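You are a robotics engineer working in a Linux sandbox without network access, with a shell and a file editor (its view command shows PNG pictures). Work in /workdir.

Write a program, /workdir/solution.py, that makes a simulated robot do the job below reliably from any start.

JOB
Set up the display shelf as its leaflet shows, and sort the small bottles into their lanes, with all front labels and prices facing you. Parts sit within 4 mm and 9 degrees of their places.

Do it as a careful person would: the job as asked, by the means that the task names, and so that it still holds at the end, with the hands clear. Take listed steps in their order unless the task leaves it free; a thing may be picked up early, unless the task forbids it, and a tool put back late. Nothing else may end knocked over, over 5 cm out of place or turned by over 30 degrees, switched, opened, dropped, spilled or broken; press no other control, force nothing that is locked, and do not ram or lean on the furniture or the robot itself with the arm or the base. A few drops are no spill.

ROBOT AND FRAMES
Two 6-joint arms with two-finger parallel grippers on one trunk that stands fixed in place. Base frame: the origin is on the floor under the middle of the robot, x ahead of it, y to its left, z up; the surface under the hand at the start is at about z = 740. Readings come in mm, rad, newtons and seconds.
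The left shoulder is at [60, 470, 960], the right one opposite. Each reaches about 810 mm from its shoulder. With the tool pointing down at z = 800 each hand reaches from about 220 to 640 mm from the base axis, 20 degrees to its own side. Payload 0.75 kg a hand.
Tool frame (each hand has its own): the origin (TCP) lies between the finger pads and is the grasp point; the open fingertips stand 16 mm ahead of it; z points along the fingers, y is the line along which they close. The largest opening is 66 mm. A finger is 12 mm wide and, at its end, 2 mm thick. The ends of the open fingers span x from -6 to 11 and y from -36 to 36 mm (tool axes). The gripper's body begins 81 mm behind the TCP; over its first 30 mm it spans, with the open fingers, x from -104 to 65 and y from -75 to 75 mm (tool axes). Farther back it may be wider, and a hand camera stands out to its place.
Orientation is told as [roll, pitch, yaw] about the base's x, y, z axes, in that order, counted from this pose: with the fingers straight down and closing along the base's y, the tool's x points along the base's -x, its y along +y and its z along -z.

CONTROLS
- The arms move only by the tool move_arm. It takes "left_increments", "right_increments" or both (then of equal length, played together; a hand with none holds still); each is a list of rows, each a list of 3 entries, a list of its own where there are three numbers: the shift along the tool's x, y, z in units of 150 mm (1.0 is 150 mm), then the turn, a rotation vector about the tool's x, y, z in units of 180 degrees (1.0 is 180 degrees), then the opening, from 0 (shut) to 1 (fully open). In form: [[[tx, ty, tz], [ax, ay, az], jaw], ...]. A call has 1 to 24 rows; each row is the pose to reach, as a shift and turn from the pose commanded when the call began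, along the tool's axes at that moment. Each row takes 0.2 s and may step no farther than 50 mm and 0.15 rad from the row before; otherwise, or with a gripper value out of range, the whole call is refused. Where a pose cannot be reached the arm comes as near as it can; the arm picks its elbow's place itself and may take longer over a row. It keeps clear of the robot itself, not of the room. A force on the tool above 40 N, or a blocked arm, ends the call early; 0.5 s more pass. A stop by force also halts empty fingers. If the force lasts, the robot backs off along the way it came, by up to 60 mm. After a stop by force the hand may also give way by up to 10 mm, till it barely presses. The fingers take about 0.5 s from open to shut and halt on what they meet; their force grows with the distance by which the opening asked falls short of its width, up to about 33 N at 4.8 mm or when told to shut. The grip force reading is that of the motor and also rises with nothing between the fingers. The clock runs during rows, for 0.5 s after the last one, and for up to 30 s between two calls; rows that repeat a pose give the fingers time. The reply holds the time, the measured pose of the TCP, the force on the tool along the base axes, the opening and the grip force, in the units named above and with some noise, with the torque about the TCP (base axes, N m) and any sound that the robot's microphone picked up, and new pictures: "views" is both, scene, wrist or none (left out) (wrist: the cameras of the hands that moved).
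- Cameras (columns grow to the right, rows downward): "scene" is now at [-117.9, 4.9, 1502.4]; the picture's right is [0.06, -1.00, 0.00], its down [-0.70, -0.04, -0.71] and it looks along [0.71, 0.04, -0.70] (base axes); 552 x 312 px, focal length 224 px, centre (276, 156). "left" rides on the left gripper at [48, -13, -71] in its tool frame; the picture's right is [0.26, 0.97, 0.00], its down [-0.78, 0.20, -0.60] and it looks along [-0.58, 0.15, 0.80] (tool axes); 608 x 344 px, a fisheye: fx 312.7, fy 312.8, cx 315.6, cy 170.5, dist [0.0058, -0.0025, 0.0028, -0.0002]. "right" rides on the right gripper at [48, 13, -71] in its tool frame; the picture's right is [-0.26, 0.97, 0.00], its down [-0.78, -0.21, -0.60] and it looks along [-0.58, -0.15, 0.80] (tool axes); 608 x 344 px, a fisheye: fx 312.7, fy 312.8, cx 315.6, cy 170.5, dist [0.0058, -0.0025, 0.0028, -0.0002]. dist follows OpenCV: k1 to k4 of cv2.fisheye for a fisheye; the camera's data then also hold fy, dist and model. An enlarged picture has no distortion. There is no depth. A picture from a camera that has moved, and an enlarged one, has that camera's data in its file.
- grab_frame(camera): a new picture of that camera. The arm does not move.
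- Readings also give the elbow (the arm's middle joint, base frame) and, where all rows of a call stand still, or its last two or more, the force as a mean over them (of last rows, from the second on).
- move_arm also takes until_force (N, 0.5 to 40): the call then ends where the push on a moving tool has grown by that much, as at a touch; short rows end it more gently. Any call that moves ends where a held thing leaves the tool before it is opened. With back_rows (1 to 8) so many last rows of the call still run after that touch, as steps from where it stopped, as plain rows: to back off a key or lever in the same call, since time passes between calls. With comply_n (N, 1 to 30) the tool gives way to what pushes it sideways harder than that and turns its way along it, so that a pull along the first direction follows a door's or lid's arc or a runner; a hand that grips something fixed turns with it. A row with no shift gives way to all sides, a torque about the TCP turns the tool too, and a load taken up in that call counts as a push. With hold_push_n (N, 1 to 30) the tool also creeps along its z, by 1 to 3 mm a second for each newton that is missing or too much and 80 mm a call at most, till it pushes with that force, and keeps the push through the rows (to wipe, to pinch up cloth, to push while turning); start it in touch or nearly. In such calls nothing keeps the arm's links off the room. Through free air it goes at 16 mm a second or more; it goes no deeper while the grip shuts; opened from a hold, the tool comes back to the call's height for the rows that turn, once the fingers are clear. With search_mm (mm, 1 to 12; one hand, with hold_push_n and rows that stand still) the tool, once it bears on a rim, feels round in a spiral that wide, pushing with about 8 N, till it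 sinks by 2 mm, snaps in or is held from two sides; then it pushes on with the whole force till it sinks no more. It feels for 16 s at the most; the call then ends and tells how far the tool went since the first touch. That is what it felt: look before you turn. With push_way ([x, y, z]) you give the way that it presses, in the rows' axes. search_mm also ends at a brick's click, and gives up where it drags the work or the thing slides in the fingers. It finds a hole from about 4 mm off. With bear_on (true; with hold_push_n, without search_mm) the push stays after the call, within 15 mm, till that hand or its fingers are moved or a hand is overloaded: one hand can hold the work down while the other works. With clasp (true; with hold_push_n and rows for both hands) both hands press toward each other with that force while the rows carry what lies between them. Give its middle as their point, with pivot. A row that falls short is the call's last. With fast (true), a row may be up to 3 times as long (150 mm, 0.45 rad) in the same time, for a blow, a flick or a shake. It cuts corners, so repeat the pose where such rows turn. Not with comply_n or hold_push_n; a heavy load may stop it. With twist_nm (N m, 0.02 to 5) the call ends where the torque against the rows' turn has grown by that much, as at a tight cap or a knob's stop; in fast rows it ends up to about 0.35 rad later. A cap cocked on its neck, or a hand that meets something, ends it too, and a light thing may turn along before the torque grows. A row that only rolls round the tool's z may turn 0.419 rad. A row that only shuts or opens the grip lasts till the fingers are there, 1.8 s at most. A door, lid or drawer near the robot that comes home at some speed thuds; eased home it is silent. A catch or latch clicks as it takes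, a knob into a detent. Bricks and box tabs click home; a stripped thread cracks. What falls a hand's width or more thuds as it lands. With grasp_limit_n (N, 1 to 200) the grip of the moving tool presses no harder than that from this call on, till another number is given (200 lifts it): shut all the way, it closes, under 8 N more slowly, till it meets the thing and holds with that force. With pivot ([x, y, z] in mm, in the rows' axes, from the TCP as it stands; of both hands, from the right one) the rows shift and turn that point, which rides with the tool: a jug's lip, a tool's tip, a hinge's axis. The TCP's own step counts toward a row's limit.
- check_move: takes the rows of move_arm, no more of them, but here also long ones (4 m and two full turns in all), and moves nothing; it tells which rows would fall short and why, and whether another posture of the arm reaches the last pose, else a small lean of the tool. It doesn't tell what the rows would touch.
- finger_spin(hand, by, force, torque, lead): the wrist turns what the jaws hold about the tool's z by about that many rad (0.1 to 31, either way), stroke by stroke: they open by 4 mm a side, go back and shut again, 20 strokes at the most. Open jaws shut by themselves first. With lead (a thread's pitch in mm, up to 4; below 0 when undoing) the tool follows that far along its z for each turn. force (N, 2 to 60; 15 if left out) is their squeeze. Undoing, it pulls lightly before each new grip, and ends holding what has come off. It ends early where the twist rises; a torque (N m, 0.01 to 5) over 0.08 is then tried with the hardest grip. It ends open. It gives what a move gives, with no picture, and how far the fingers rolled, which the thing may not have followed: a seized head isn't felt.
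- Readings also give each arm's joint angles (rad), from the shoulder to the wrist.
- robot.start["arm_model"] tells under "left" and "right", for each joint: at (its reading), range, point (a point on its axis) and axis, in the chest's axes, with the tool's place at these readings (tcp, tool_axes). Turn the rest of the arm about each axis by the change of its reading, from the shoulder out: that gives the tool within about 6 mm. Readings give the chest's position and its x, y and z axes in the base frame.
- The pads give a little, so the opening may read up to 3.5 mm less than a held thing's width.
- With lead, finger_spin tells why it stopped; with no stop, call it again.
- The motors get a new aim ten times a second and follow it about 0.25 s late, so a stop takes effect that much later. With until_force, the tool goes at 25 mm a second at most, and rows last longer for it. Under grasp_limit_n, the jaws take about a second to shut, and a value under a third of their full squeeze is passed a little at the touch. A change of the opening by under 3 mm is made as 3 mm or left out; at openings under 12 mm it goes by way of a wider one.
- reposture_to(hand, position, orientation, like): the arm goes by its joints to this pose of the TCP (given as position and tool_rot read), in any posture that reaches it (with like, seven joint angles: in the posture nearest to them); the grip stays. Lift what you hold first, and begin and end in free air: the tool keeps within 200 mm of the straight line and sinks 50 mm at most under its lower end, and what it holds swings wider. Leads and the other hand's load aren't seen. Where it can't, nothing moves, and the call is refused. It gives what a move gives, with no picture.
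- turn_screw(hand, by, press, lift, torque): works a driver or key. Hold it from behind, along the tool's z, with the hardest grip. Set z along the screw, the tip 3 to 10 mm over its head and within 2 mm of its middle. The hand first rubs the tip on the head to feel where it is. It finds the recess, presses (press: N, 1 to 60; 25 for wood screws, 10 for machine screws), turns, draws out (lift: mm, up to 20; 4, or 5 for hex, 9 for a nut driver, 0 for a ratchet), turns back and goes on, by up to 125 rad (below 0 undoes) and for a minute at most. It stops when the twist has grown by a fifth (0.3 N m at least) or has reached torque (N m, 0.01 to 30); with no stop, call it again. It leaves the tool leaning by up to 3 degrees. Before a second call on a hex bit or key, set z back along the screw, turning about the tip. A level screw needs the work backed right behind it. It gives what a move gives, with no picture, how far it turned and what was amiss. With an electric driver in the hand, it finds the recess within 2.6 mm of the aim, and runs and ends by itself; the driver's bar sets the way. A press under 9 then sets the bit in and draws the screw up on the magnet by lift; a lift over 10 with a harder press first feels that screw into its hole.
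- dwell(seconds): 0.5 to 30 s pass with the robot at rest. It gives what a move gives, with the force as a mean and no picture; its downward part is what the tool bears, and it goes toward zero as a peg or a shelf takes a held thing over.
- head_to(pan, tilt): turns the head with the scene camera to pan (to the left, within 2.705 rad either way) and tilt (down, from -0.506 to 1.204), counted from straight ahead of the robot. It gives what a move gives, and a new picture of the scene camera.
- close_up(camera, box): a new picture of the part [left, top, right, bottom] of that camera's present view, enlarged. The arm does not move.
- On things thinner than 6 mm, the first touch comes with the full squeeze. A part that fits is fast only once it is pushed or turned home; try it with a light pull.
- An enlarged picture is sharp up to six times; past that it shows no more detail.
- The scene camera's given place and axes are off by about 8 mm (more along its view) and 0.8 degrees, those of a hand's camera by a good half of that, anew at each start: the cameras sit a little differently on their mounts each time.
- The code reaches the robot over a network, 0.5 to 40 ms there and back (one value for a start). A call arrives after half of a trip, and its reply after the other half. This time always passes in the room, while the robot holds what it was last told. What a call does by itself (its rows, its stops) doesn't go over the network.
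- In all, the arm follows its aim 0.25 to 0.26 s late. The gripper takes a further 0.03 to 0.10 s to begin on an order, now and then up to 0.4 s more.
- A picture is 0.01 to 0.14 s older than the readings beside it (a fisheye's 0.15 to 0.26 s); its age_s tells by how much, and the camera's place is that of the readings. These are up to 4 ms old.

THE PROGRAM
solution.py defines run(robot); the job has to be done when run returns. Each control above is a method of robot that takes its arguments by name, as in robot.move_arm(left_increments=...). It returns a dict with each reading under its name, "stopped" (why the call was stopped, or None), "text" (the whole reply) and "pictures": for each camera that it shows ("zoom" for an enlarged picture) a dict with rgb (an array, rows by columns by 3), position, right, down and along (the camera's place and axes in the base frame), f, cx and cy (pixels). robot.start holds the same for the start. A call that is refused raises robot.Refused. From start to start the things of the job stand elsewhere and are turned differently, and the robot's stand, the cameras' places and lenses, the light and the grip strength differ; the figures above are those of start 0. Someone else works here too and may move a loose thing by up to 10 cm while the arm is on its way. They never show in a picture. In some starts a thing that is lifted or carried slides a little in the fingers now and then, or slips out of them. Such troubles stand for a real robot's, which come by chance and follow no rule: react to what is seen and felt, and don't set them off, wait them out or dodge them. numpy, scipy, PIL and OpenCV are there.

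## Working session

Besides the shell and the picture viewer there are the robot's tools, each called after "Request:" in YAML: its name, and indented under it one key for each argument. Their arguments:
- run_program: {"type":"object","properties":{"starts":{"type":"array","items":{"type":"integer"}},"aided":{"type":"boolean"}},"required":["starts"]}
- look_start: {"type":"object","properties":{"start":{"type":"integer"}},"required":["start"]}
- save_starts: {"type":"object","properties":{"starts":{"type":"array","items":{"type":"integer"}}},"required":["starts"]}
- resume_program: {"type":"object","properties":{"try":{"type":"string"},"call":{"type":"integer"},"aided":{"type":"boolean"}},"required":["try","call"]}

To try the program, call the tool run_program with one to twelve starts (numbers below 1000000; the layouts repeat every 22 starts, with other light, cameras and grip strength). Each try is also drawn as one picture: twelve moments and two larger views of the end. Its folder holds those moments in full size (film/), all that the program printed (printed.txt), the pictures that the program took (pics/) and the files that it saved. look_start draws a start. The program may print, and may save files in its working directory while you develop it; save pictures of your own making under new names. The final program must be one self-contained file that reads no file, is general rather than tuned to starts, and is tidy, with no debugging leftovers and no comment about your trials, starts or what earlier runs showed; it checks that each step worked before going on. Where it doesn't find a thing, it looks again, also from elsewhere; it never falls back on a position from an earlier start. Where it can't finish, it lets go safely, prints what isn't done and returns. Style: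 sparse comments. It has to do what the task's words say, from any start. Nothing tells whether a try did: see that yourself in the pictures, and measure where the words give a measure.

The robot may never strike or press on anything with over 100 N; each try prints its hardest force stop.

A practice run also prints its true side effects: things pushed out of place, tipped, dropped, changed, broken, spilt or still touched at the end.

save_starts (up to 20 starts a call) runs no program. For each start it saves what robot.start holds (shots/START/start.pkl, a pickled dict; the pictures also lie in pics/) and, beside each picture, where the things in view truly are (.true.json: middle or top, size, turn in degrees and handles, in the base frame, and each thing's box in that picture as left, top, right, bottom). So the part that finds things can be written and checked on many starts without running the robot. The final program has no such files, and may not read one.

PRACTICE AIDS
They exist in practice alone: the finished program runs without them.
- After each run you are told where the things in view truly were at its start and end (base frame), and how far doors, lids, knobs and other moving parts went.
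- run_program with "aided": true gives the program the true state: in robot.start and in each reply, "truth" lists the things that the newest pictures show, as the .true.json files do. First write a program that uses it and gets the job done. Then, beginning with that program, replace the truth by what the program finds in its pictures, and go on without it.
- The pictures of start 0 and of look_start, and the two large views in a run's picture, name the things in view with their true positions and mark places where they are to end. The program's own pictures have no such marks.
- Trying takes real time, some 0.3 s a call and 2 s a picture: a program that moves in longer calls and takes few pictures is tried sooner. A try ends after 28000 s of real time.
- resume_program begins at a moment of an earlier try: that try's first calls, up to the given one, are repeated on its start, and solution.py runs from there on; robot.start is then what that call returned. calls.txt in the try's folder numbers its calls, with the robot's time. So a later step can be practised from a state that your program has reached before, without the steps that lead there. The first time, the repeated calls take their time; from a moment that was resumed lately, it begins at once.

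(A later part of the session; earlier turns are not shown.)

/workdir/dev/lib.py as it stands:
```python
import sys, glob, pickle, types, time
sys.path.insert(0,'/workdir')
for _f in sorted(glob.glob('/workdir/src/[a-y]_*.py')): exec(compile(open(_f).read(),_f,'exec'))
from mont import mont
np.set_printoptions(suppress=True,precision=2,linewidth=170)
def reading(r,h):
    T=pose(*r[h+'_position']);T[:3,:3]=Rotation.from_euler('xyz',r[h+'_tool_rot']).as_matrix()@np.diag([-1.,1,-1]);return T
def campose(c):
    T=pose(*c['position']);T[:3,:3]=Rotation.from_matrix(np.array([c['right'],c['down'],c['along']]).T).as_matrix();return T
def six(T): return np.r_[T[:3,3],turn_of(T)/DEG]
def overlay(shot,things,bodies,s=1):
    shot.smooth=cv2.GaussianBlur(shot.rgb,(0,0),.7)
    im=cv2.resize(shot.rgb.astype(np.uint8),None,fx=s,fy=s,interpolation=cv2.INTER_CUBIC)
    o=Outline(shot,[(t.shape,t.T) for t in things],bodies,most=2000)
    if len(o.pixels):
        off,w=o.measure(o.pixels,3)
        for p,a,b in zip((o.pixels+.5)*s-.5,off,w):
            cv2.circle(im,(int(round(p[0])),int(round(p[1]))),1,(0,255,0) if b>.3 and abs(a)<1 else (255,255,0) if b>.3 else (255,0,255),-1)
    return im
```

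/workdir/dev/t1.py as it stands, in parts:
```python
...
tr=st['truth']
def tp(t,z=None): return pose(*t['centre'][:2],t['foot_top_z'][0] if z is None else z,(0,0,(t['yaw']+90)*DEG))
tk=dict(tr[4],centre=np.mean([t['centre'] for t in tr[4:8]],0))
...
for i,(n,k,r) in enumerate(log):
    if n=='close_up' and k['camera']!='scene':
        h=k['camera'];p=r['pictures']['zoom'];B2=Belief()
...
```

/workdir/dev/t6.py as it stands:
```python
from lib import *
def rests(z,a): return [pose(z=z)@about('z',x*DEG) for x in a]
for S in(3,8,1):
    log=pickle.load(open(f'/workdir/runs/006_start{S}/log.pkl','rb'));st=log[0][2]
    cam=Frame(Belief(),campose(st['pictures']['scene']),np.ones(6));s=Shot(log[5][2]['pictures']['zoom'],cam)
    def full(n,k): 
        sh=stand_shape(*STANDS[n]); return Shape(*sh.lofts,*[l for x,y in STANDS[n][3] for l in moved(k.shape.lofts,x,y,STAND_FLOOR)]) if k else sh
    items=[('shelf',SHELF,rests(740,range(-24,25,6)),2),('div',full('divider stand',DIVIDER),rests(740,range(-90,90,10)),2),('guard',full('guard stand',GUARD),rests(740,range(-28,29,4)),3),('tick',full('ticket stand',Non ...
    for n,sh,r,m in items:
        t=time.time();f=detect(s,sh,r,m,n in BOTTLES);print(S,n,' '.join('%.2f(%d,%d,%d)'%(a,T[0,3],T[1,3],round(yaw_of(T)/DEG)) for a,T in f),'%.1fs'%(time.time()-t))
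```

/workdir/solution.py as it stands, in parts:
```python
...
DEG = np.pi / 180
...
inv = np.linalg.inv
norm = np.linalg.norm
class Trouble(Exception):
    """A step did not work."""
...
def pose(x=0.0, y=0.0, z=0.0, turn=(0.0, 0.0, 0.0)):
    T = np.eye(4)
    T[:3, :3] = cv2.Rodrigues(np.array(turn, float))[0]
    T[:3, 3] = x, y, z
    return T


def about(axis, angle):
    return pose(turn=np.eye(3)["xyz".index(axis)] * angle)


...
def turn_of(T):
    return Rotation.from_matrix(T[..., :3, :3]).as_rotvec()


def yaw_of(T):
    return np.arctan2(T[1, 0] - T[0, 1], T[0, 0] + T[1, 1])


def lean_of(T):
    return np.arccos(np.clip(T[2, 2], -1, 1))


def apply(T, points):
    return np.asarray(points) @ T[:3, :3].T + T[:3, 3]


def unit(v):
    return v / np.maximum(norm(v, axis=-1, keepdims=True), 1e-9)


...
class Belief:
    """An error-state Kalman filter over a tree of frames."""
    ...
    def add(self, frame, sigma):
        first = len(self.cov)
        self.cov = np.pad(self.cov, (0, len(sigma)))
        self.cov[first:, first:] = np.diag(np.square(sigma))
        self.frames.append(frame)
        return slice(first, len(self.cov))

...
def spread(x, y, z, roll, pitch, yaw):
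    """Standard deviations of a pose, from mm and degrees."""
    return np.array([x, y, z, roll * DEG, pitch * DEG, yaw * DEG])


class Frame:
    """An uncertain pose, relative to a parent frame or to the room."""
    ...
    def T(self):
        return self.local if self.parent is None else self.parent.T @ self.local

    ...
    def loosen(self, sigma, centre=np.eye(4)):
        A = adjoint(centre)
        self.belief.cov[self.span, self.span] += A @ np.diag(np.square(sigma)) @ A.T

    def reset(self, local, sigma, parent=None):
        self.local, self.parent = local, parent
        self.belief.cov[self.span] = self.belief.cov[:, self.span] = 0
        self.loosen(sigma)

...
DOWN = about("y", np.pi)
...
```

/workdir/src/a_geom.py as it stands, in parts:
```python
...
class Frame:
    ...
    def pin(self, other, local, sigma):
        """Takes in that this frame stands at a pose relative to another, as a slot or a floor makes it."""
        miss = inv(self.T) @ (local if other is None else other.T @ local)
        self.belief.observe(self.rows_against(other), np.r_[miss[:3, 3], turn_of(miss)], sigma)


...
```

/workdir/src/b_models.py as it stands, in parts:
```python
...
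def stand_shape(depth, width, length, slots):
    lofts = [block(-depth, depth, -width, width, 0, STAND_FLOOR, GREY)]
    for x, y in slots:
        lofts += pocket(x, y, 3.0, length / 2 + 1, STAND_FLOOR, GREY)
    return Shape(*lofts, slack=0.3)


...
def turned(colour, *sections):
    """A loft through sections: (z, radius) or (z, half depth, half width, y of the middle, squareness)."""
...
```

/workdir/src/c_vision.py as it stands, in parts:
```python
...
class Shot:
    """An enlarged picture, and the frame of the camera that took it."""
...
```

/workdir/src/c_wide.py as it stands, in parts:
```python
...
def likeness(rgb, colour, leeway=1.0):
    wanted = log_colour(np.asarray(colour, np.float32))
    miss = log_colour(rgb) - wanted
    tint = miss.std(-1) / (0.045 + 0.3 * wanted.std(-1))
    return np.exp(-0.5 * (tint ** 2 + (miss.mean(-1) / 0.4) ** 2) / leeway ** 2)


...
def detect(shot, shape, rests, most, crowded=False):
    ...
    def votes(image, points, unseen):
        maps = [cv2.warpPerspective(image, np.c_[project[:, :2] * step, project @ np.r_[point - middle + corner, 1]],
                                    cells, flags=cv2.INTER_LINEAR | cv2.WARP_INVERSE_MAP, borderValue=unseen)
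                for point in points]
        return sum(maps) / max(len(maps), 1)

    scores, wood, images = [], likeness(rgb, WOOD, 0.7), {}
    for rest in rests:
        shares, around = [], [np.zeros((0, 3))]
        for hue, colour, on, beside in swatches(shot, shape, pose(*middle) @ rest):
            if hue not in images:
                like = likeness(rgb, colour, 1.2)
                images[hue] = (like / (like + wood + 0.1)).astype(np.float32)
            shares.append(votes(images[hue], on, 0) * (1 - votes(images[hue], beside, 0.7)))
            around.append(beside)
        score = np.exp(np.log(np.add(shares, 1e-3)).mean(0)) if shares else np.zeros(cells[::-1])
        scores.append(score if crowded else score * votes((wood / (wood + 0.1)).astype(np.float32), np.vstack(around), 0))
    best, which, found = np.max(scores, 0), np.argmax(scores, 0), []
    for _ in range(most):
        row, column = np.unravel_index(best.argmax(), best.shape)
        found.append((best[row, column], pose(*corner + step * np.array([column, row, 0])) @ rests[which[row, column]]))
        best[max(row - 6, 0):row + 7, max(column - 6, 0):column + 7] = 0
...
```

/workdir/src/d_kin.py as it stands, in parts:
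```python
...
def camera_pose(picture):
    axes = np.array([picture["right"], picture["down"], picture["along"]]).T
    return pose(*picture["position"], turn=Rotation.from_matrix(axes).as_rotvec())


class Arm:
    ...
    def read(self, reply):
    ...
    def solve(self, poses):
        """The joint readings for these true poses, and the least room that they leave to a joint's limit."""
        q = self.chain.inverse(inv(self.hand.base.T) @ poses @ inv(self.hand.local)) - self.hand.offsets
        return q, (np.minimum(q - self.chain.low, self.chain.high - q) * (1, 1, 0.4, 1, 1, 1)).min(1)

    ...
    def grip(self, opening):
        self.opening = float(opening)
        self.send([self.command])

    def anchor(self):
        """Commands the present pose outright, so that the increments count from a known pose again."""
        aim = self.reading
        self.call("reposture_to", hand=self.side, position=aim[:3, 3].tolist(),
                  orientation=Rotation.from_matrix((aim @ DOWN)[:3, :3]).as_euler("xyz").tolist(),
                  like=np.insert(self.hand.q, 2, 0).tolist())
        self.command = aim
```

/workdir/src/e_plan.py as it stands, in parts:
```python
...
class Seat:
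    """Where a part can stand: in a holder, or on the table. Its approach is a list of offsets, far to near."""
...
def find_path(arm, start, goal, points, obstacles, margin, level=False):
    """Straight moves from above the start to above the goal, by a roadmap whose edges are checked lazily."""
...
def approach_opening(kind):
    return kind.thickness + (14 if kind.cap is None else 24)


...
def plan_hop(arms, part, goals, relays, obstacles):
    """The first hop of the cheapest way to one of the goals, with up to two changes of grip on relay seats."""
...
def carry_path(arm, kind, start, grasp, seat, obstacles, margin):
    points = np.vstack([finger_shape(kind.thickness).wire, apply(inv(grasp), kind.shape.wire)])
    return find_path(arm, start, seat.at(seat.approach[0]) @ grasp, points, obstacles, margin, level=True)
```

```bash
cd /workdir && python3 - <<'EOF'
s=open('src/c_wide.py').read()
s=s.replace('''                like = likeness(rgb, colour, 1.2)
                images[hue] = (like / (like + wood + 0.1)).astype(np.float32)
            shares.append(votes(images[hue], on, 0) * (1 - votes(images[hue], beside, 0.7)))''','''                images[hue] = likeness(rgb, colour).astype(np.float32)
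            shares.append(np.maximum(votes(images[hue], on, 0) - 0.9 * votes(images[hue], beside, 0.7), 0))''')
open('src/c_wide.py','w').write(s)
EOF
cat > src/f_site.py <<'EOF'


# ---------------------------------------------------------------- what stands where

UPRIGHT = spread(1, 1, 0.02, 0.005, 0.005, 1)
SLOT_PLAY, BOTTLE_PLAY = spread(0.7, 0.7, 0.2, 0.1, 3, 0.6), spread(300, 300, 0.3, 0.1, 0.1, 300)


class Part(Frame):
    """A loose thing of the job. Its seat is where it stands, if it stands in a known place."""

    def __init__(self, belief, kind, local, sigma, parent=None, seat=None):
        super().__init__(belief, local, sigma, parent, kind.shape, kind.name)
        self.kind, self.seat = kind, seat


class Site:
    """The estimate of the work place, and the looks that keep it up to date."""

    def __init__(self, robot):
        self.robot, self.belief = robot, Belief()
        self.arms = [Arm(robot, side, self.belief) for side in ("left", "right")]
        self.lenses = dict(robot.start["pictures"], **robot.head_to(pan=0.08, tilt=0.82)["pictures"])
        self.camera = Frame(self.belief, camera_pose(self.lenses["scene"]), spread(6, 6, 10, 0.6, 0.6, 0.6), name="scene")
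        self.fixtures, self.parts = {}, []

    def obstacles(self, but=None):
        return [(thing.shape, thing.T) for thing in [*self.fixtures.values(), *self.parts]
                if thing is not but] + [(PLATFORM, np.eye(4))]

    def bodies(self, camera):
        found = self.obstacles()
        for arm in self.arms:
            found += [(arm.hand.shape, arm.hand.T)] + ([] if camera is arm.camera else arm.bodies())
        return found

    def close_up(self, camera, box):
        picture = self.robot.close_up(camera=camera.name, box=[int(round(side)) for side in box])["pictures"]["zoom"]
        return Shot(picture, camera)

    def scene_box(self, points):
        whole = Shot(self.lenses["scene"], self.camera)
        pixels = whole.pixels(apply(inv(self.camera.T), points))
        size = whole.size * np.clip((np.ptp(pixels, axis=0) / whole.size).max(), 1 / 6, 1)
        return np.clip((pixels.min(0) + pixels.max(0) - size) / 2, 0, whole.size - size), size

    def scene_shot(self, *things, border=12):
        points = np.vstack([apply(thing.T, thing.shape.wire[::3]) for thing in things])
        corner, size = self.scene_box(np.vstack([points + border, points - border]))
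        self.camera.loosen(spread(0.08, 0.08, 0.15, 0.006, 0.006, 0.006))
        return self.close_up(self.camera, np.r_[corner, corner + size])

    def hand_shot(self, arm):
        """A wide view past the fingers; the pause lets the camera's delay pass."""
        time.sleep(0.25)
        lens = self.lenses[arm.side]
        box = np.array([-0.74, -0.32, 0.74, -0.14]) * lens["f"] + 2 * [lens["cx"], lens["cy"]]
        return self.close_up(arm.camera, box)

    def overview(self):
        """One picture of the whole table, joined from four enlarged ones."""
        corner, size = self.scene_box(np.array(list(itertools.product((300, 760), (-480, 660), (720, 930)))))
        tiles = [self.close_up(self.camera, np.r_[corner + size * 0.49 * at, corner + size * (0.51 + 0.49 * at)])
                 for at in np.array([(0, 0), (1, 0), (0, 1), (1, 1)])]
        first = tiles[0]
        joined = np.zeros((*(first.size[::-1] * 1.94).astype(int), 3), np.float32)
        for tile in tiles:
            scale = first.f / tile.f
            cv2.warpAffine(tile.rgb, np.c_[np.eye(2) * scale, first.centre - tile.centre * scale], joined.shape[1::-1],
                           joined, borderMode=cv2.BORDER_TRANSPARENT)
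        return Shot(dict(rgb=joined, f=first.f, cx=first.centre[0] + 0.5, cy=first.centre[1] + 0.5), self.camera)

    def fit(self, shot, things, least=0.45, keep=True):
        return fit(shot, things, lambda: self.bodies(shot.camera), least, keep)

    def landmarks(self):
        return [fixture for name, fixture in self.fixtures.items() if name == "shelf" or name in STANDS]

    def hand_look(self, arm):
        """A hand's picture, after it has corrected that hand's pose by the landmarks in it."""
        shot = self.hand_shot(arm)
        self.fit(shot, self.landmarks(), 0.55)
        return shot

    def spot(self, shot, part, wider):
        """Fits a part to a picture, if need be farther from its estimate. None means that it is hidden."""
        share = self.fit(shot, [part])
        if share is not None and share < 0.45:
            cov = self.belief.cov.copy()
            part.loosen(wider, pose(z=part.shape.high[2] - 10))
            share = self.fit(shot, [part]) or 0.0
            if share < 0.45:
                self.belief.cov = cov
        return None if share is None else share >= 0.45
EOF
cat > src/g_job.py <<'EOF'


# ---------------------------------------------------------------- the job

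def foot_error(part, seat):
    """How far the ends of a part's foot are from their places, in the seat's axes."""
    half = part.shape.high[1] if part.kind.cap is None else 0
    ends = np.array([(0, half, 0), (0, -half, 0)])
    return apply(inv(seat.T) @ part.T, ends) - ends


class Job:
    def __init__(self, robot):
        self.site = Site(robot)
        self.arms, self.resting = self.site.arms, set()

    def clear_view(self):
        for arm in self.arms:
            x, y, _ = arm.hand.T[:3, 3]
            arm.go(pose(x - 30, y, 1080) @ DOWN, free=False)
            arm.go(arm.rest, free=False)
            arm.anchor()
            self.resting.add(arm)

    def travel(self, arm, goal, margins=(18, 10, 5)):
        """Moves an empty hand to a pose, with the other arm out of the way."""
        if goal is not arm.rest:
            self.rest(*(other for other in self.arms if other is not arm))
            self.resting.discard(arm)
        for margin in margins:
            path = find_path(arm, arm.hand.T, goal, arm.hand.shape.wire, self.site.obstacles(), margin)
            if path:
                return self.follow(arm, path + [goal], 1.0 if margin > 15 else 0.5)
        raise Trouble(f"the {arm.side} hand has no free way")

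    def follow(self, arm, path, pace):
        for last, waypoint in zip([arm.hand.T] + path, path):
            if not np.allclose(last, waypoint, atol=1e-3):
                arm.go(waypoint, pace)

    def rest(self, *arms):
        for arm in arms:
            if arm not in self.resting:
                self.travel(arm, arm.rest)
                arm.anchor()
                self.resting.add(arm)

    def calibrate(self, arm):
        """Looks at the fingers and the shelf from several postures, which shows the arm's and its camera's errors."""
        site, side = self.site, np.sign(arm.shoulder[1, 3])
        views = [(-70, 110, 190, 0, -5), (-10, 170, 160, -70, 0), (-60, 40, 150, 25, 0), (-70, 120, 110, -40, 25),
                 (-40, 130, 130, -20, -15), (-90, 150, 170, -30, 10), (-50, 90, 210, 10, 0)]
        seen = 0
        for x, y, z, spin, tilt in views:
            goal = site.fixtures["shelf"].T @ pose(x, side * y, z) @ about("z", side * spin * DEG) @ about("y", -tilt * DEG) @ DOWN
            for _ in range(6):
                if arm.solve(goal[None])[1][0] < 0.12:
                    away = unit(goal[:3, 3] - arm.shoulder[:3, 3])
                    goal[:3, :3] = pose(turn=np.cross(away, (0, 0, 0.12)))[:3, :3] @ goal[:3, :3]
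                    goal[:2, 3] -= 12 * away[:2]
            self.travel(arm, goal, (45, 35) if not seen else (25, 18))
            shot = site.hand_shot(arm)
            fingers = fit(shot, [arm.hand], lambda: [(arm.hand.shape, arm.hand.T)], 0.7) or 0
            seen += (site.fit(shot, site.landmarks(), 0.6) or 0) >= 0.6 and fingers >= 0.7
            if seen == 4:
                return
        if seen < 2:
            raise Trouble(f"the {arm.side} hand's camera does not find the shelf")

    def settle(self, arm, goal, points, tolerance, tries=5):
        """Corrects the hand till these points of it are where the goal has them; height counts less."""
        for _ in range(tries):
            if norm((apply(goal, points) - apply(arm.hand.T, points)) * (1, 1, 0.45), axis=-1).max() < tolerance:
                break
            arm.go(goal, 0.35)

    def pick(self, arm, part, grasp):
        site, kind = self.site, part.kind
        lift = pose(z=34 if kind.cap is None else part.shape.high[2] - kind.cap[2] + 26)
        expected = part.T
        arm.opening = approach_opening(kind)
        self.travel(arm, lift @ part.T @ grasp)
        if not site.spot(site.hand_look(arm), part, spread(4, 4, 0.5, 0.3, 0.3, 5)):
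            raise Trouble(f"the {part.name} is not where it was")
        self.settle(arm, lift @ part.T @ grasp, (0, 0, 10), 3.0)
        self.settle(arm, part.T @ grasp, (0, 0, 10), 1.5)
        arm.grip(0)
        if not max(kind.thickness - 5, 0.3) < arm.width < kind.thickness + 5:
            arm.grip(approach_opening(kind))
            raise Trouble(f"the fingers missed the {part.name}")
        arm.held, part.seat = part, None
        part.reset(pinched(kind, inv(arm.hand.T) @ part.T), np.zeros(6), arm.hand)
        spin = 1.5 if kind.cap is not None else 0.4
        part.loosen(spread(1, 0.6, 1, 0.7, 1.5, spin), inv(part.local))
        arm.go(pose(z=30) @ arm.hand.T, 0.25, free=False)

    def look_at_held(self, arm):
        site, part = self.site, arm.held
        part.loosen(spread(1, 0.2, 1, 0.3, 1, 0.3), inv(part.local))
        wider = spread(4, 4, 5, 5, 5, 5)
        seen = [site.spot(site.hand_look(arm), part, wider), site.spot(site.scene_shot(part), part, wider)]
        if not any(seen):
            raise Trouble(f"the {part.name} is not seen in the fingers")

    def put(self, arm, seat):
        site, part = self.site, arm.held
        for margin in (18, 12, 7):
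            path = carry_path(arm, part.kind, arm.hand.T, inv(part.local), seat, site.obstacles(part), margin)
            if path:
                break
        else:
            raise Trouble(f"there is no free way for the {part.name}")
        self.follow(arm, path, 0.7)
        self.look_at_held(arm)
        half = part.shape.high[1] if part.kind.cap is None else 0
        for attempt in range(5):
            foot = apply(part.local, [(0, half, 0), (0, -half, 0)])
            for offset in seat.approach[:-1] if not attempt else []:
                self.settle(arm, seat.at(offset) @ inv(part.local), foot, 2.5)
            self.settle(arm, seat.at(seat.approach[-1]) @ inv(part.local), foot, 2.5)
            self.look_at_held(arm)
            self.settle(arm, seat.at(seat.approach[-1]) @ inv(part.local), foot, 1.0, 7)
            for depth in (4, 8, 12):
                arm.go(seat.at((0, 0, -depth)) @ inv(part.local), 0.15, free=False)
                if foot_error(part, seat)[:, 2].max() < 2:
                    return self.release(arm, seat)
        raise Trouble(f"the {part.name} does not go into its place")

    def release(self, arm, seat):
        site, part = self.site, arm.held
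        arm.held, part.seat = None, seat
        arm.go(arm.hand.T, free=False)
        part.reset((np.eye(4) if seat.holder is None else inv(seat.holder.T)) @ part.T, spread(2, 2, 2, 3, 3, 3), seat.holder)
        part.pin(seat.holder, seat.local, seat.play)
        arm.grip(approach_opening(part.kind))
        arm.go(pose(z=34 if part.kind.cap is None else part.shape.high[2] - part.kind.cap[2] + 26) @ arm.hand.T, 0.35)
        wider = spread(3, 3, 1, 2, 2, 5)
        if not any([site.spot(site.hand_look(arm), part, wider), site.spot(site.scene_shot(part), part, wider)]):
            raise Trouble(f"the {part.name} did not stay where it was put")
EOF
cat > dev/debug.py <<'EOF'


# ================================================================ dev only
import pickle, traceback, os, sys
np.set_printoptions(suppress=True, precision=1, linewidth=200)
_LOG = open('log.txt', 'w', buffering=1); _S = dict(n=0, t=0., truth=[], shots=0, site=None, t0=time.time())
os.makedirs('snap', exist_ok=True)
def dbg(*a): print('[%d %.0f]' % (_S['n'], _S['t']), *a, file=_LOG)
def six(T): return np.r_[T[:3, 3], turn_of(T) / DEG]
class Spy:
    def __init__(s, r): s.r, s.start, s.Refused = r, r.start, r.Refused
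    def __getattr__(s, name):
        def call(**k):
            _S['n'] += 1
            r = getattr(s.r, name)(**k); _S['t'] = r.get('time', _S['t']); _S['last'] = r
            if r.get('truth'): _S['truth'] = r['truth']
            if r.get('stopped') or any(w in r['text'] for w in ('reach', 'sound', 'thud', 'heard')): dbg('TEXT', r['stopped'], [l for l in r['text'].split('\n') if not l.startswith(('left_', 'right_', 'chest', 'head', 'time'))])
            return r
        return call
def true_err(part):
    c = apply(part.T, (0, 0, part.shape.high[2] / 2)); w = part.name.split()
    ts = [t for t in _S['truth'] if w[0] in t['name'] and ('ticket' in t['name']) == ('ticket' in part.name)]
    if not ts: return ''
    t = min(ts, key=lambda t: norm(c - t['centre']))
    if norm(c - t['centre']) > 25: return ''
    return 'est-true %s yaw %.0f tilt %.0f/%s' % (c - t['centre'], (yaw_of(part.T) / DEG - t['yaw'] - 90 + 180) % 360 - 180, lean_of(part.T) / DEG, t.get('tilt'))
def _wrap(cls, name, after=None, before=None):
    f = getattr(cls, name)
    def g(*a, **k):
        c = before(*a, **k) if before else None
        r = f(*a, **k)
        if after: after(c, r, *a, **k)
        return r
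    setattr(cls, name, g)
def _snap(shot):
    s = _S['site']
    if s is None or not hasattr(shot, 'id'): return
    fr = list(s.fixtures.values()) + s.parts
    pickle.dump(dict(f=shot.f, centre=shot.centre, cam=shot.camera.T, name=shot.camera.name, things=[(t.name, t.T) for t in fr], truth=_S['truth'],
        arms=[(a.side, a.hand.T, a.width, [T for _, T in a.bodies()], fr.index(a.held) if a.held in fr else None) for a in s.arms]), open('snap/%d.pkl' % shot.id, 'wb'))
def _shot(c, shot, site, *a, **k):
    _S['site'] = site; shot.id = _S['n'] if shot.size[0] < 700 else 10000 + _S['n']
    cv2.imwrite('snap/%d.png' % shot.id, shot.rgb[..., ::-1].astype(np.uint8)); _snap(shot)
_wrap(Site, 'close_up', _shot); _wrap(Site, 'overview', _shot)
_fit = fit
def fit(shot, things, bodies, least=0.4, keep=True):
    A = inv(shot.camera.T) @ things[0].T; C = shot.camera.T; t = time.process_time()
    r = _fit(shot, things, bodies, least, keep)
    d = six(inv(A) @ inv(shot.camera.T) @ things[0].T) if len(things) == 1 else six(inv(C) @ shot.camera.T)
    if keep:
        dbg('   fit', shot.camera.name, things[0].name if len(things) == 1 else '%d things' % len(things), r and round(r, 2), *(['FAIL'] if r is None or r < least else [d]), true_err(things[0]) if isinstance(things[0], Part) else '', '%.1fs' % (time.process_time() - t))
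        _snap(shot)
    return r
def _go(c, r, arm, goal, pace=1., free=True, **k):
    dbg('      go', arm.side, goal[:3, 3].round(), 'err', arm.hand.T[:3, 3] - goal[:3, 3], turn_of(arm.hand.T @ inv(goal)) / DEG, 'w', arm.width, '' if free else 'F%s' % _S['last'].get(arm.side + '_force'))
_wrap(Arm, 'go', _go)
_wrap(Arm, 'grip', lambda c, r, arm, o, *a, **k: dbg('   grip', arm.side, o, arm.width, _S['last'].get(arm.side + '_finger_force'), 'shift', six(inv(c) @ arm.hand.T)), lambda arm, *a, **k: arm.hand.T)
_wrap(Job, 'pick', None, lambda job, arm, part, grasp: dbg('PICK', arm.side, part.name, six(part.T), 'tool z', (part.T @ grasp)[:3, 2].round(2).tolist(), 'x', (part.T @ grasp)[:3, 0].round(2).tolist(), 'at', grasp[:3, 3].round(), 'room %.2f' % arm.solve((part.T @ grasp)[None])[1][0]))
_wrap(Job, 'put', None, lambda job, arm, seat: dbg('PUT', arm.side, arm.held.name, six(seat.T)))
_wrap(Job, 'release', lambda p, r, job, arm, seat: dbg('DONE', p.name, six(inv(seat.T) @ p.T), true_err(p), 'wall %.0f cpu %.0f' % (time.time() - _S['t0'], time.process_time())),
      lambda job, arm, seat: dbg('   release', foot_error(arm.held, seat).ravel(), six(inv(seat.T) @ arm.held.T)[3:]) or arm.held)
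EOF
cat > dev/exp1.py <<'EOF'
def truth_site(job, tr):
    site = job.site; B = site.belief
    def tp(t, z=None): return pose(*t['centre'][:2], t['foot_top_z'][0] if z is None else z, (0, 0, (t['yaw'] + 90) * DEG))
    tk = dict(tr[4], centre=np.mean([t['centre'] for t in tr[4:8]], 0))
    for n, t in zip(STANDS, (tr[1], tr[3], tk)): site.fixtures[n] = Frame(B, tp(t, 740), UPRIGHT * .5, shape=stand_shape(*STANDS[n]), name=n)
    for k, t in zip([DIVIDER] * 3 + [GUARD] + list(TICKETS.values()), tr): site.parts.append(Part(B, k, tp(t), SLOT_PLAY))
    for t in tr[8:]: site.parts.append(Part(B, BOTTLES[t['name'].split()[1]], tp(t), UPRIGHT))
    g = tr[3]['centre']
    sh = site.fixtures['shelf'] = Frame(B, pose(g[0] - 225, g[1] - 28, 740), UPRIGHT * (20, 20, 1, 1, 1, 3), shape=SHELF, name='shelf')
    o = site.overview(); site.fit(o, site.parts[:8] + site.landmarks()[:3], .3); site.fit(o, [sh])
    for f in site.landmarks(): site.fit(site.scene_shot(f), [f])
    site.fixtures['leaflet'] = Frame(B, sh.T @ pose(305), UPRIGHT * (15, 15, 1, 1, 1, 3), shape=LEAFLET, name='leaflet')
    site.fit(o, [site.fixtures['leaflet']])
    for n, c in (('left tray', np.mean([t['centre'] for t in tr[8:14]], 0)), ('right tray', np.add(tr[15]['centre'], (39, 0, 0)))):
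        site.fixtures[n] = Frame(B, pose(*c[:2], 740), UPRIGHT * (4, 4, 1, 1, 1, 5), shape=TRAY, name=n); site.fit(site.scene_shot(site.fixtures[n]), [site.fixtures[n]], .2)
    return sh
def run(robot):
    try:
        tr = robot.start['truth']; job = Job(Spy(robot)); site = job.site
        job.clear_view(); sh = truth_site(job, tr)
        for arm in job.arms:
            job.calibrate(arm); dbg('errors', arm.hand.errors.local[0] / DEG, six(inv(arm.shoulder) @ arm.hand.base.T), 'lag', arm.lag.T * 1000)
        div = [Seat(sh, pose(DIVIDER_X, y, DECK) @ about('z', np.pi / 2), [(-5, 0, 46), (-4, 0, 16), (-0.5, 0, 15)], SLOT_PLAY) for y in (-LANE, 0, LANE)]
        gu = [Seat(sh, pose(0, 0, DECK), [(-3, 0, 68), (0, 0, 29)], SLOT_PLAY)]
        tk = [Seat(sh, pose(TICKET_X, y, DECK), [(0, 0, 28), (0, 0, 15)], SLOT_PLAY) for y in LANES]
        for seats, parts in ((div, site.parts[:3]), (gu, site.parts[3:4]), (tk, site.parts[4:8])):
            for k, (seat, part) in enumerate(zip(seats, parts)):
                both = lambda ss: [s.turned(a) for s in ss for a in (0, np.pi)[:1 + part.kind.reversible]]
                while True:
                    t = time.process_time(); hop = plan_hop(job.arms, part, both([seat]), both(seats[k + 1:]), site.obstacles(part)); dbg('PLAN', hop and (hop.final, round(hop.cost, 1)), '%.1fs' % (time.process_time() - t))
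                    job.pick(hop.arm, part, hop.grasp); job.put(hop.arm, hop.seat)
                    if hop.final: break
        job.rest(*job.arms)
    except Exception: dbg(traceback.format_exc()); print(traceback.format_exc()[-300:])
EOF
cat > build.sh <<'EOF'
#!/bin/bash
# build.sh [extra files...]  -> solution.py
cd /workdir; cat src/[a-y]_*.py "$@" > solution.py; python3 -c "import ast;ast.parse(open('solution.py').read())"; wc -l solution.py
EOF
chmod +x build.sh; ./build.sh dev/debug.py dev/exp1.py; cd dev; python3 t6.py | grep -vE "toilet|bath|bleach|floor"
```

```text
1353 solution.py
3 shelf 0.41(390,-40,0) 0.31(435,-35,-6) 0.6s
3 div 0.22(350,250,0) 0.14(350,285,0) 1.1s
3 guard 0.25(615,-25,-4) 0.22(620,45,-4) 0.21(615,-60,-4) 0.8s
3 tick 0.36(310,-330,0) 0.29(345,-345,-40) 0.28(375,-565,-90) 0.5s
3 leaf 0.17(385,20,0) 0.15(680,-100,-12) 0.1s
8 shelf 0.40(405,15,0) 0.29(405,-30,18) 0.5s
8 div 0.19(420,340,0) 0.11(425,290,30) 1.0s
8 guard 0.21(310,-275,8) 0.19(290,-215,-24) 0.19(625,-35,-4) 0.8s
8 tick 0.37(285,-260,10) 0.29(295,-305,10) 0.29(290,-225,0) 0.5s
8 leaf 0.22(415,40,12) 0.22(380,-50,-12) 0.1s
1 shelf 0.29(400,70,6) 0.27(440,50,24) 0.5s
1 div 0.19(305,265,0) 0.14(305,220,0) 1.0s
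1 guard 0.23(635,60,-8) 0.15(630,5,-8) 0.15(415,-130,-28) 0.8s
1 tick 0.30(460,-430,-80) 0.30(395,-430,-80) 0.29(355,-430,-80) 0.5s
1 leaf 0.24(510,70,12) 0.19(505,125,-12) 0.1s
```

Request:
run_program:
  starts: [3]
  aided: true

```text
start 3: the program ran to its end; ended at 59 s after 40 calls; force stops 0; side effects: shelf divider0 is still touched; picture: runs/009_start3/film.png
truly, at the start (base frame, mm): lane divider middle [336.0, 259.0, 775.0], turned -92.0 degrees; lane divider middle [370.0, 258.0, 775.0], turned -92.0 degrees; lane divider middle [404.0, 256.0, 775.0], turned -92.0 degrees; front guard middle [637.0, -8.0, 768.0], turned -93.0 degrees; toilet cleaner ticket middle [349.0, -389.0, 771.0], turned -105.0 degrees; bathroom cleaner ticket middle [328.0, -284.0, 771.0], turned -105.0 degrees; bleach ticket middle [303.0, -377.0, 771.0], turned -105.0 degrees; floor cleaner ticket middle [374.0, -297.0, 771.0], turned -105.0 degrees; small bleach bottle middle [520.0, 421.0, 837.0], turned 53.0 degrees; small toilet cleaner bottle middle [523.0, 335.0, 829.0], turned -79.0 degrees; small floor cleaner bottle middle [527.0, 245.0, 829.0], turned 85.0 degrees; small bathroom cleaner bottle middle [598.0, 425.0, 829.0], turned -101.0 degrees; small toilet cleaner bottle middle [602.0, 336.0, 829.0], turned 108.0 degrees; small bleach bottle middle [605.0, 249.0, 837.0], turned -157.0 degrees; small bathroom cleaner bottle middle [532.0, -282.0, 829.0], turned 96.0 degrees; small floor cleaner bottle middle [532.0, -370.0, 829.0], turned -100.0 degrees
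truly, at the end (base frame, mm): lane divider middle [337.0, 260.0, 776.0], turned -92.0 degrees; lane divider middle [370.0, 258.0, 775.0], turned -92.0 degrees; lane divider middle [404.0, 256.0, 775.0], turned -92.0 degrees; front guard middle [637.0, -8.0, 768.0], turned -93.0 degrees; bleach ticket middle [303.0, -377.0, 771.0], turned -105.0 degrees; small bleach bottle middle [520.0, 421.0, 837.0], turned 53.0 degrees; small toilet cleaner bottle middle [523.0, 335.0, 829.0], turned -79.0 degrees; small floor cleaner bottle middle [527.0, 245.0, 829.0], turned 85.0 degrees; small bathroom cleaner bottle middle [598.0, 425.0, 829.0], turned -101.0 degrees; small toilet cleaner bottle middle [602.0, 336.0, 829.0], turned 108.0 degrees; small bleach bottle middle [605.0, 249.0, 837.0], turned -157.0 degrees; small bathroom cleaner bottle middle [532.0, -282.0, 829.0], turned 96.0 degrees; small floor cleaner bottle middle [532.0, -370.0, 829.0], turned -100.0 degrees; small toilet cleaner bottle middle [531.0, -460.0, 829.0], turned 78.0 degrees; small bleach bottle middle [610.0, -283.0, 837.0], turned -75.0 degrees; small floor cleaner bottle middle [610.0, -370.0, 829.0], turned -78.0 degrees
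(hop.arm, hop.seat)
    ~~~~~~~~^^^^^^^^^^^^^^^^^^^^^^^^^^
  File "solution.py", line 1289, in g
    r = f(*a, **k)
  File "solution.py", line 1211, in pick
    part.reset(pinched(kind, inv(arm.hand.T) @ part.T), np.zeros(6), arm.hand)
               ^^^^^^^
NameError: name 'pinched' is not defined
```

```bash
cd /workdir && cut -c1-170 runs/009_start3/log.txt
```

```text
[2 3]       go left [ 282.  728. 1080.] err [-1.3 -0.2  6.6] [ 1.  -0.5 -0.2] w 66.0 F[0.7, -0.1, -3.6]
[3 6]       go left [ 250.  540. 1080.] err [-2.7 -0.8  3.4] [ 0.9 -1.2  0.2] w 66.0 F[3.6, 2.0, 2.2]
[5 8]       go right [ 383. -770. 1080.] err [0.3 0.6 6.2] [-0.4 -0.7 -0.1] w 66.0 F[1.6, -0.6, -3.6]
[6 11]       go right [ 250. -540. 1080.] err [-3.3  0.3  6.8] [-1.1 -1.6  0.1] w 66.0 F[4.7, -2.5, 3.0]
[11 12]    fit scene 11 things 0.89 [-1.9 -5.2 -7.8  0.6 -0.   0.1] est-true [0.1 0.4 0.5] yaw -0 tilt 0/0 0.3s
[11 12]    fit scene shelf 0.78 [-4.4  0.7 -0.   0.   0.1  0.1]  0.2s
[12 12]    fit scene divider stand 0.89 [ 0.  -0.1 -0.1  0.  -0.  -0. ]  0.0s
[13 12]    fit scene guard stand 0.97 [ 0.  0. -0. -0.  0.  0.]  0.0s
[14 12]    fit scene ticket stand 0.92 [ 0.3 -0.1 -0.3  0.  -0.  -0. ]  0.0s
[15 12]    fit scene shelf 0.82 [-0.   0.1  0.   0.   0.  -0. ]  0.1s
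[15 12]    fit scene leaflet 0.54 [-3.   4.5 -0.   0.   0.  -1.9]  0.1s
[16 12]    fit scene left tray 0.68 [ 0.6  8.7  0.   0.  -0.   2.4]  0.1s
[17 12]    fit scene right tray 0.7 [ 1.   1.7 -0.1  0.  -0.  -0.1]  0.1s
[18 17]       go left [338.  75. 930.] err [-0.9  1.9 -1.2] [ 0.3 -0.   0.1] w 66.0 
[19 17]    fit left  0.94 [ 0.9 -0.9 -1.7  0.  -0.   0.2]  0.1s
[19 17]    fit left 4 things 0.87 [-2.   0.5 -2.6  0.9  0.4 -1.6]  0.2s
[20 21]       go left [398. 135. 900.] err [ 0.6  0.9 -3.3] [ 0.3  0.2 -0.1] w 66.0 
[21 21]    fit left  0.98 [ 0.  0. -0.  0.  0.  0.]  0.0s
[21 21]    fit left 4 things 0.8 [-0.1 -0.4  0.1  0.1  0.1  0.2]  0.1s
[22 25]       go left [348.   5. 890.] err [-0.1 -1.6 -0.5] [-0.1  0.3 -0.1] w 66.0 
[23 25]    fit left  0.96 [ 0.  0. -0.  0.  0.  0.]  0.0s
[23 25]    fit left 4 things 0.91 [ 0.3 -0.1 -0.5 -0.  -0.1 -0.1]  0.1s
[24 29]       go left [338.  85. 850.] err [-0.4 -0.2  0.7] [-0. -0. -0.] w 66.0 
[25 29]    fit left  0.87 [0. 0. 0. 0. 0. 0.]  0.0s
[25 29]    fit left 4 things 0.88 [-0.4  0.2  0.1  0.  -0.1 -0.1]  0.1s
[25 29] errors [-0.  -0.  -0.3  0.6 -0.2  1.4] [-1.4  0.7  0.4 -0.2  0.3  0. ] lag [[  0.1 -18.7  -5.2  -1.   -2.8   1.1]
 [  2.7  13.    8.    2.6   3.8   2.7]]
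[26 34]       go left [ 250.  540. 1080.] err [-1.6  0.7  0.3] [ 0.3 -0.4  0.1] w 66.0 
[28 38]       go right [ 338. -145.  930.] err [-1.5 -1.2 -2.3] [ 0.   0.3 -0.1] w 66.0 
[29 38]    fit right  0.9 [  6.4  -1.8 -11.3   0.2  -0.1  -0.4]  0.0s
[29 38]    fit right 4 things 0.81 [ 1.9  1.3 -2.   1.9 -1.1  4.6]  0.2s
[30 42]       go right [ 398. -205.  900.] err [ 0.7 -1.1 -2.7] [-0.4  0.1  0.2] w 66.0 
[31 42]    fit right  0.99 [ 0. -0.  0. -0. -0. -0.]  0.0s
[31 42]    fit right 4 things 0.78 [ 0.5  0.4 -0.1  0.2 -0.3 -0. ]  0.1s
[32 47]       go right [348. -75. 890.] err [-0.6  0.1  1.7] [0.1 0.1 0. ] w 66.0 
[33 47]    fit right  0.98 [ 0. -0. -0. -0.  0. -0.]  0.0s
[33 47]    fit right 4 things 0.83 [ 0.1  0.2  0.   0.1  0.  -0. ]  0.1s
[34 51]       go right [ 338. -155.  850.] err [0.  1.3 2. ] [ 0.  -0.1 -0. ] w 66.0 
[35 51]    fit right  0.88 [ 0. -0. -0. -0.  0. -0.]  0.0s
[35 51]    fit right 4 things 0.82 [ 0.1  0.  -0.   0.1  0.1  0. ]  0.1s
[35 51] errors [-0.6 -0.2  0.1  2.4 -0.7  3.1] [-1.6 -2.3 -0.5 -0.   0.1 -0. ] lag [[ -0.6 -14.   -8.4   0.2  -2.6  -0.6]
 [  3.3  11.2  10.6   0.9   5.4   3.1]]
[35 51] PLAN (np.True_, np.float64(10.2)) 0.2s
[35 51] PICK right divider [336.  259.5 748.   -0.   -0.2  -2.4] tool z [0.04, 0.87, -0.5] x [-0.02, -0.5, -0.87] at [  0. -54.  51.] room 0.05
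[36 54]       go right [334. 205. 861.] err [-0.  -1.3 -4.3] [-0.3  0.1 -0.1] w 17.5 
[37 56]       go right [334. 205. 833.] err [1.2 1.9 2.2] [ 0.4 -0.6  0.2] w 17.5 
[38 56]    fit right 4 things 0.78 [-1.  -0.7 -0.5  0.1 -0.2 -0.1]  0.1s
[38 56]    fit right divider 0.63 [-0.2  0.1 -0.3  0.   0.5  0.1] est-true [-0.   0.5  0.4] yaw -0 tilt 0/0 0.0s
[39 58]       go right [334. 205. 798.] err [ 1.  -0.1  0.3] [-0.  -0.3 -0.2] w 17.5 
[40 59]    grip right 0 2.9 33.6 shift [-0.8 -0.1  0.8 -0.   0.1  0.1]
[40 59] Traceback (most recent call last):
  File "solution.py", line 1350, in run
    job.pick(hop.arm, part, hop.grasp); job.put(hop.arm, hop.seat)
    ~~~~~~~~^^^^^^^^^^^^^^^^^^^^^^^^^^
  File "solution.py", line 1289, in g
    r = f(*a, **k)
  File "solution.py", line 1211, in pick
    part.reset(pinched(kind, inv(arm.hand.T) @ part.T), np.zeros(6), arm.hand)
               ^^^^^^^
NameError: name 'pinched' is not defined
```

```bash
cd /workdir && python3 - <<'EOF'
s=open('src/g_job.py').read()
s=s.replace('''class Job:''','''def pinched(kind, local):
    """A part's pose in the hand, once the fingers have centred it and squared it to their pads."""
    if kind.cap is None:
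        pivot, turn = np.array([FINGER_X, 0, 7]), np.cross(local[:3, 0], (0, np.sign(local[1, 0]), 0))
        pivot -= local[:3, 0] * apply(inv(local), pivot)[0]
    else:
        pivot, turn = apply(local, kind.cap), np.cross(local[:3, 2], local[:3, 2] * (1, 0, 1))
    return pose(*pivot * (1, 0, 1), turn=turn) @ pose(*-pivot) @ local


class Job:''',1)
open('src/g_job.py','w').write(s)
s=open('dev/exp1.py').read()
s=s.replace("        div = [Seat","        if os.getcwd().endswith('25'): return turntable(job)\n        div = [Seat")
s=s.replace("def run(robot):",'''def turntable(job):
    site = job.site; L, R = job.arms; spot = np.array([285., 60, 740])
    job.travel(R, pose(285, -120, 850) @ about('z', 75 * DEG) @ about('y', -40 * DEG) @ DOWN); job.resting.add(R)
    def sync(p):
        c = apply(p.T, (0, 0, 85)); t = min([t for t in _S['truth'] if 'bottle' in t['name']], key=lambda t: norm(c - t['centre']))
        dbg('SYNC', true_err(p), t); p.reset(pose(*t['centre'][:2], t['foot_top_z'][0], (0, 0, (t['yaw'] + 90) * DEG)), UPRIGHT)
    def spot_(shot, part, wider): dbg('   share', site.fit(shot, [part], keep=False), true_err(part)); return True
    site.spot = spot_
    for p in [site.parts[i] for i in (10, 9, 8, 11)]:
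        home = p.T; ap = [(0, 0, 48), (0, 0, 8)]
        seats = [Seat(None, pose(*spot) @ about('z', a * DEG), ap, BOTTLE_PLAY) for a in (range(0, 360, 30) if p.kind.cap[1] == 0 else (-30,))]
        hop = plan_hop([L], p, seats, [], site.obstacles(p)); job.pick(L, p, hop.grasp); job.put(L, hop.seat)
        for k in range(6):
            site.scene_shot(p); sync(p); dbg('SHOTS', p.name, site.scene_shot(p).id, site.hand_look(R).id, site.hand_look(L).id)
            if k == 5: break
            c = [(abs(L.solve((p.T @ about('z', -.52) @ g)[None])[0][0, 5]), i) for i, g in enumerate(p.kind.grasps) if g[2, 2] < -.99]
            g = p.kind.grasps[min(c)[1]]; seat = Seat(None, pose(*spot) @ about('z', yaw_of(p.T) - 60 * DEG), [(0, 0, 28), (0, 0, 8)], BOTTLE_PLAY)
            job.pick(L, p, g); job.put(L, seat)
        hop = plan_hop([L], p, [Seat(None, home @ about('z', a * DEG), ap, BOTTLE_PLAY) for a in (0, 180)], [], site.obstacles(p)); job.pick(L, p, hop.grasp); job.put(L, hop.seat); sync(p)
def run(robot):''')
open('dev/exp1.py','w').write(s)
EOF
./build.sh dev/debug.py dev/exp1.py
```

```text
1383 solution.py
```

Request:
run_program:
  starts: [3,25]
  aided: true

```text
start 3: the program ran to its end; ended at 116 s after 78 calls; force stops 0; side effects: shelf divider1 is still touched; picture: runs/010_start3/film.png
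truly, at the start (base frame, mm): lane divider middle [336.0, 259.0, 775.0], turned -92.0 degrees; lane divider middle [370.0, 258.0, 775.0], turned -92.0 degrees; lane divider middle [404.0, 256.0, 775.0], turned -92.0 degrees; front guard middle [637.0, -8.0, 768.0], turned -93.0 degrees; toilet cleaner ticket middle [349.0, -389.0, 771.0], turned -105.0 degrees; bathroom cleaner ticket middle [328.0, -284.0, 771.0], turned -105.0 degrees; bleach ticket middle [303.0, -377.0, 771.0], turned -105.0 degrees; floor cleaner ticket middle [374.0, -297.0, 771.0], turned -105.0 degrees; small bleach bottle middle [520.0, 421.0, 837.0], turned 53.0 degrees; small toilet cleaner bottle middle [523.0, 335.0, 829.0], turned -79.0 degrees; small floor cleaner bottle middle [527.0, 245.0, 829.0], turned 85.0 degrees; small bathroom cleaner bottle middle [598.0, 425.0, 829.0], turned -101.0 degrees; small toilet cleaner bottle middle [602.0, 336.0, 829.0], turned 108.0 degrees; small bleach bottle middle [605.0, 249.0, 837.0], turned -157.0 degrees; small bathroom cleaner bottle middle [532.0, -282.0, 829.0], turned 96.0 degrees; small floor cleaner bottle middle [532.0, -370.0, 829.0], turned -100.0 degrees
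truly, at the end (base frame, mm): lane divider middle [494.0, -113.0, 784.0], turned 180.0 degrees; lane divider middle [484.0, -34.0, 834.0], turned -179.0 degrees; lane divider middle [404.0, 256.0, 775.0], turned -92.0 degrees; front guard middle [637.0, -8.0, 768.0], turned -93.0 degrees; toilet cleaner ticket middle [349.0, -389.0, 771.0], turned -105.0 degrees; bathroom cleaner ticket middle [328.0, -284.0, 771.0], turned -105.0 degrees; bleach ticket middle [303.0, -377.0, 771.0], turned -105.0 degrees; floor cleaner ticket middle [374.0, -297.0, 771.0], turned -105.0 degrees; small bleach bottle middle [520.0, 421.0, 837.0], turned 53.0 degrees; small toilet cleaner bottle middle [523.0, 335.0, 829.0], turned -79.0 degrees; small floor cleaner bottle middle [527.0, 245.0, 829.0], turned 85.0 degrees; small bathroom cleaner bottle middle [598.0, 425.0, 829.0], turned -101.0 degrees; small toilet cleaner bottle middle [602.0, 336.0, 829.0], turned 108.0 degrees; small bleach bottle middle [605.0, 249.0, 837.0], turned -157.0 degrees; small bathroom cleaner bottle middle [532.0, -282.0, 829.0], turned 96.0 degrees; small floor cleaner bottle middle [532.0, -370.0, 829.0], turned -100.0 degrees
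ne 1299, in g
    r = f(*a, **k)
  File "solution.py", line 1243, in put
    self.look_at_held(arm)
    ~~~~~~~~~~~~~~~~~^^^^^
  File "solution.py", line 1232, in look_at_held
    raise Trouble(f"the {part.name} is not seen in the fingers")
<run_path>.Trouble: the divider is not seen in the fingers

start 25: the program ran to its end; ended at 712 s after 579 calls; force stops 0; side effects: shelf bath0 is still touched; picture: runs/010_start25/film.png
truly, at the start (base frame, mm): lane divider middle [336.0, 259.0, 775.0], turned -92.0 degrees; lane divider middle [370.0, 258.0, 775.0], turned -92.0 degrees; lane divider middle [404.0, 256.0, 775.0], turned -92.0 degrees; front guard middle [637.0, -8.0, 768.0], turned -93.0 degrees; toilet cleaner ticket middle [349.0, -389.0, 771.0], turned -105.0 degrees; bathroom cleaner ticket middle [328.0, -284.0, 771.0], turned -105.0 degrees; bleach ticket middle [303.0, -377.0, 771.0], turned -105.0 degrees; floor cleaner ticket middle [374.0, -297.0, 771.0], turned -105.0 degrees; small bleach bottle middle [520.0, 421.0, 837.0], turned 53.0 degrees; small toilet cleaner bottle middle [523.0, 335.0, 829.0], turned -79.0 degrees; small floor cleaner bottle middle [527.0, 245.0, 829.0], turned 85.0 degrees; small bathroom cleaner bottle middle [598.0, 425.0, 829.0], turned -101.0 degrees; small toilet cleaner bottle middle [602.0, 336.0, 829.0], turned 108.0 degrees; small bleach bottle middle [605.0, 249.0, 837.0], turned -157.0 degrees; small bathroom cleaner bottle middle [532.0, -282.0, 829.0], turned 96.0 degrees; small floor cleaner bottle middle [532.0, -370.0, 829.0], turned -100.0 degrees
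truly, at the end (base frame, mm): lane divider middle [336.0, 259.0, 775.0], turned -92.0 degrees; lane divider middle [370.0, 258.0, 775.0], turned -92.0 degrees; lane divider middle [404.0, 256.0, 775.0], turned -92.0 degrees; front guard middle [637.0, -8.0, 768.0], turned -93.0 degrees; toilet cleaner ticket middle [349.0, -389.0, 771.0], turned -105.0 degrees; bathroom cleaner ticket middle [328.0, -284.0, 771.0], turned -105.0 degrees; bleach ticket middle [303.0, -377.0, 771.0], turned -105.0 degrees; floor cleaner ticket middle [374.0, -297.0, 771.0], turned -105.0 degrees; small bleach bottle middle [520.0, 420.0, 837.0], turned 54.0 degrees; small toilet cleaner bottle middle [525.0, 333.0, 829.0], turned -80.0 degrees; small floor cleaner bottle middle [527.0, 246.0, 829.0], turned 85.0 degrees; small bathroom cleaner bottle middle [604.0, 426.0, 866.0], turned -102.0 degrees; small toilet cleaner bottle middle [602.0, 336.0, 829.0], turned 108.0 degrees; small bleach bottle middle [606.0, 249.0, 837.0], turned -157.0 degrees; small bathroom cleaner bottle middle [532.0, -282.0, 829.0], turned 96.0 degrees; small floor cleaner bottle middle [532.0, -370.0, 829.0], turned -100.0 degrees
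                                                     ~~~~~~~^^^^^^^^^^^^^
  File "solution.py", line 1299, in g
    r = f(*a, **k)
  File "solution.py", line 1241, in put
    raise Trouble(f"there is no free way for the {part.name}")
<run_path>.Trouble: there is no free way for the bathroom cleaner
```

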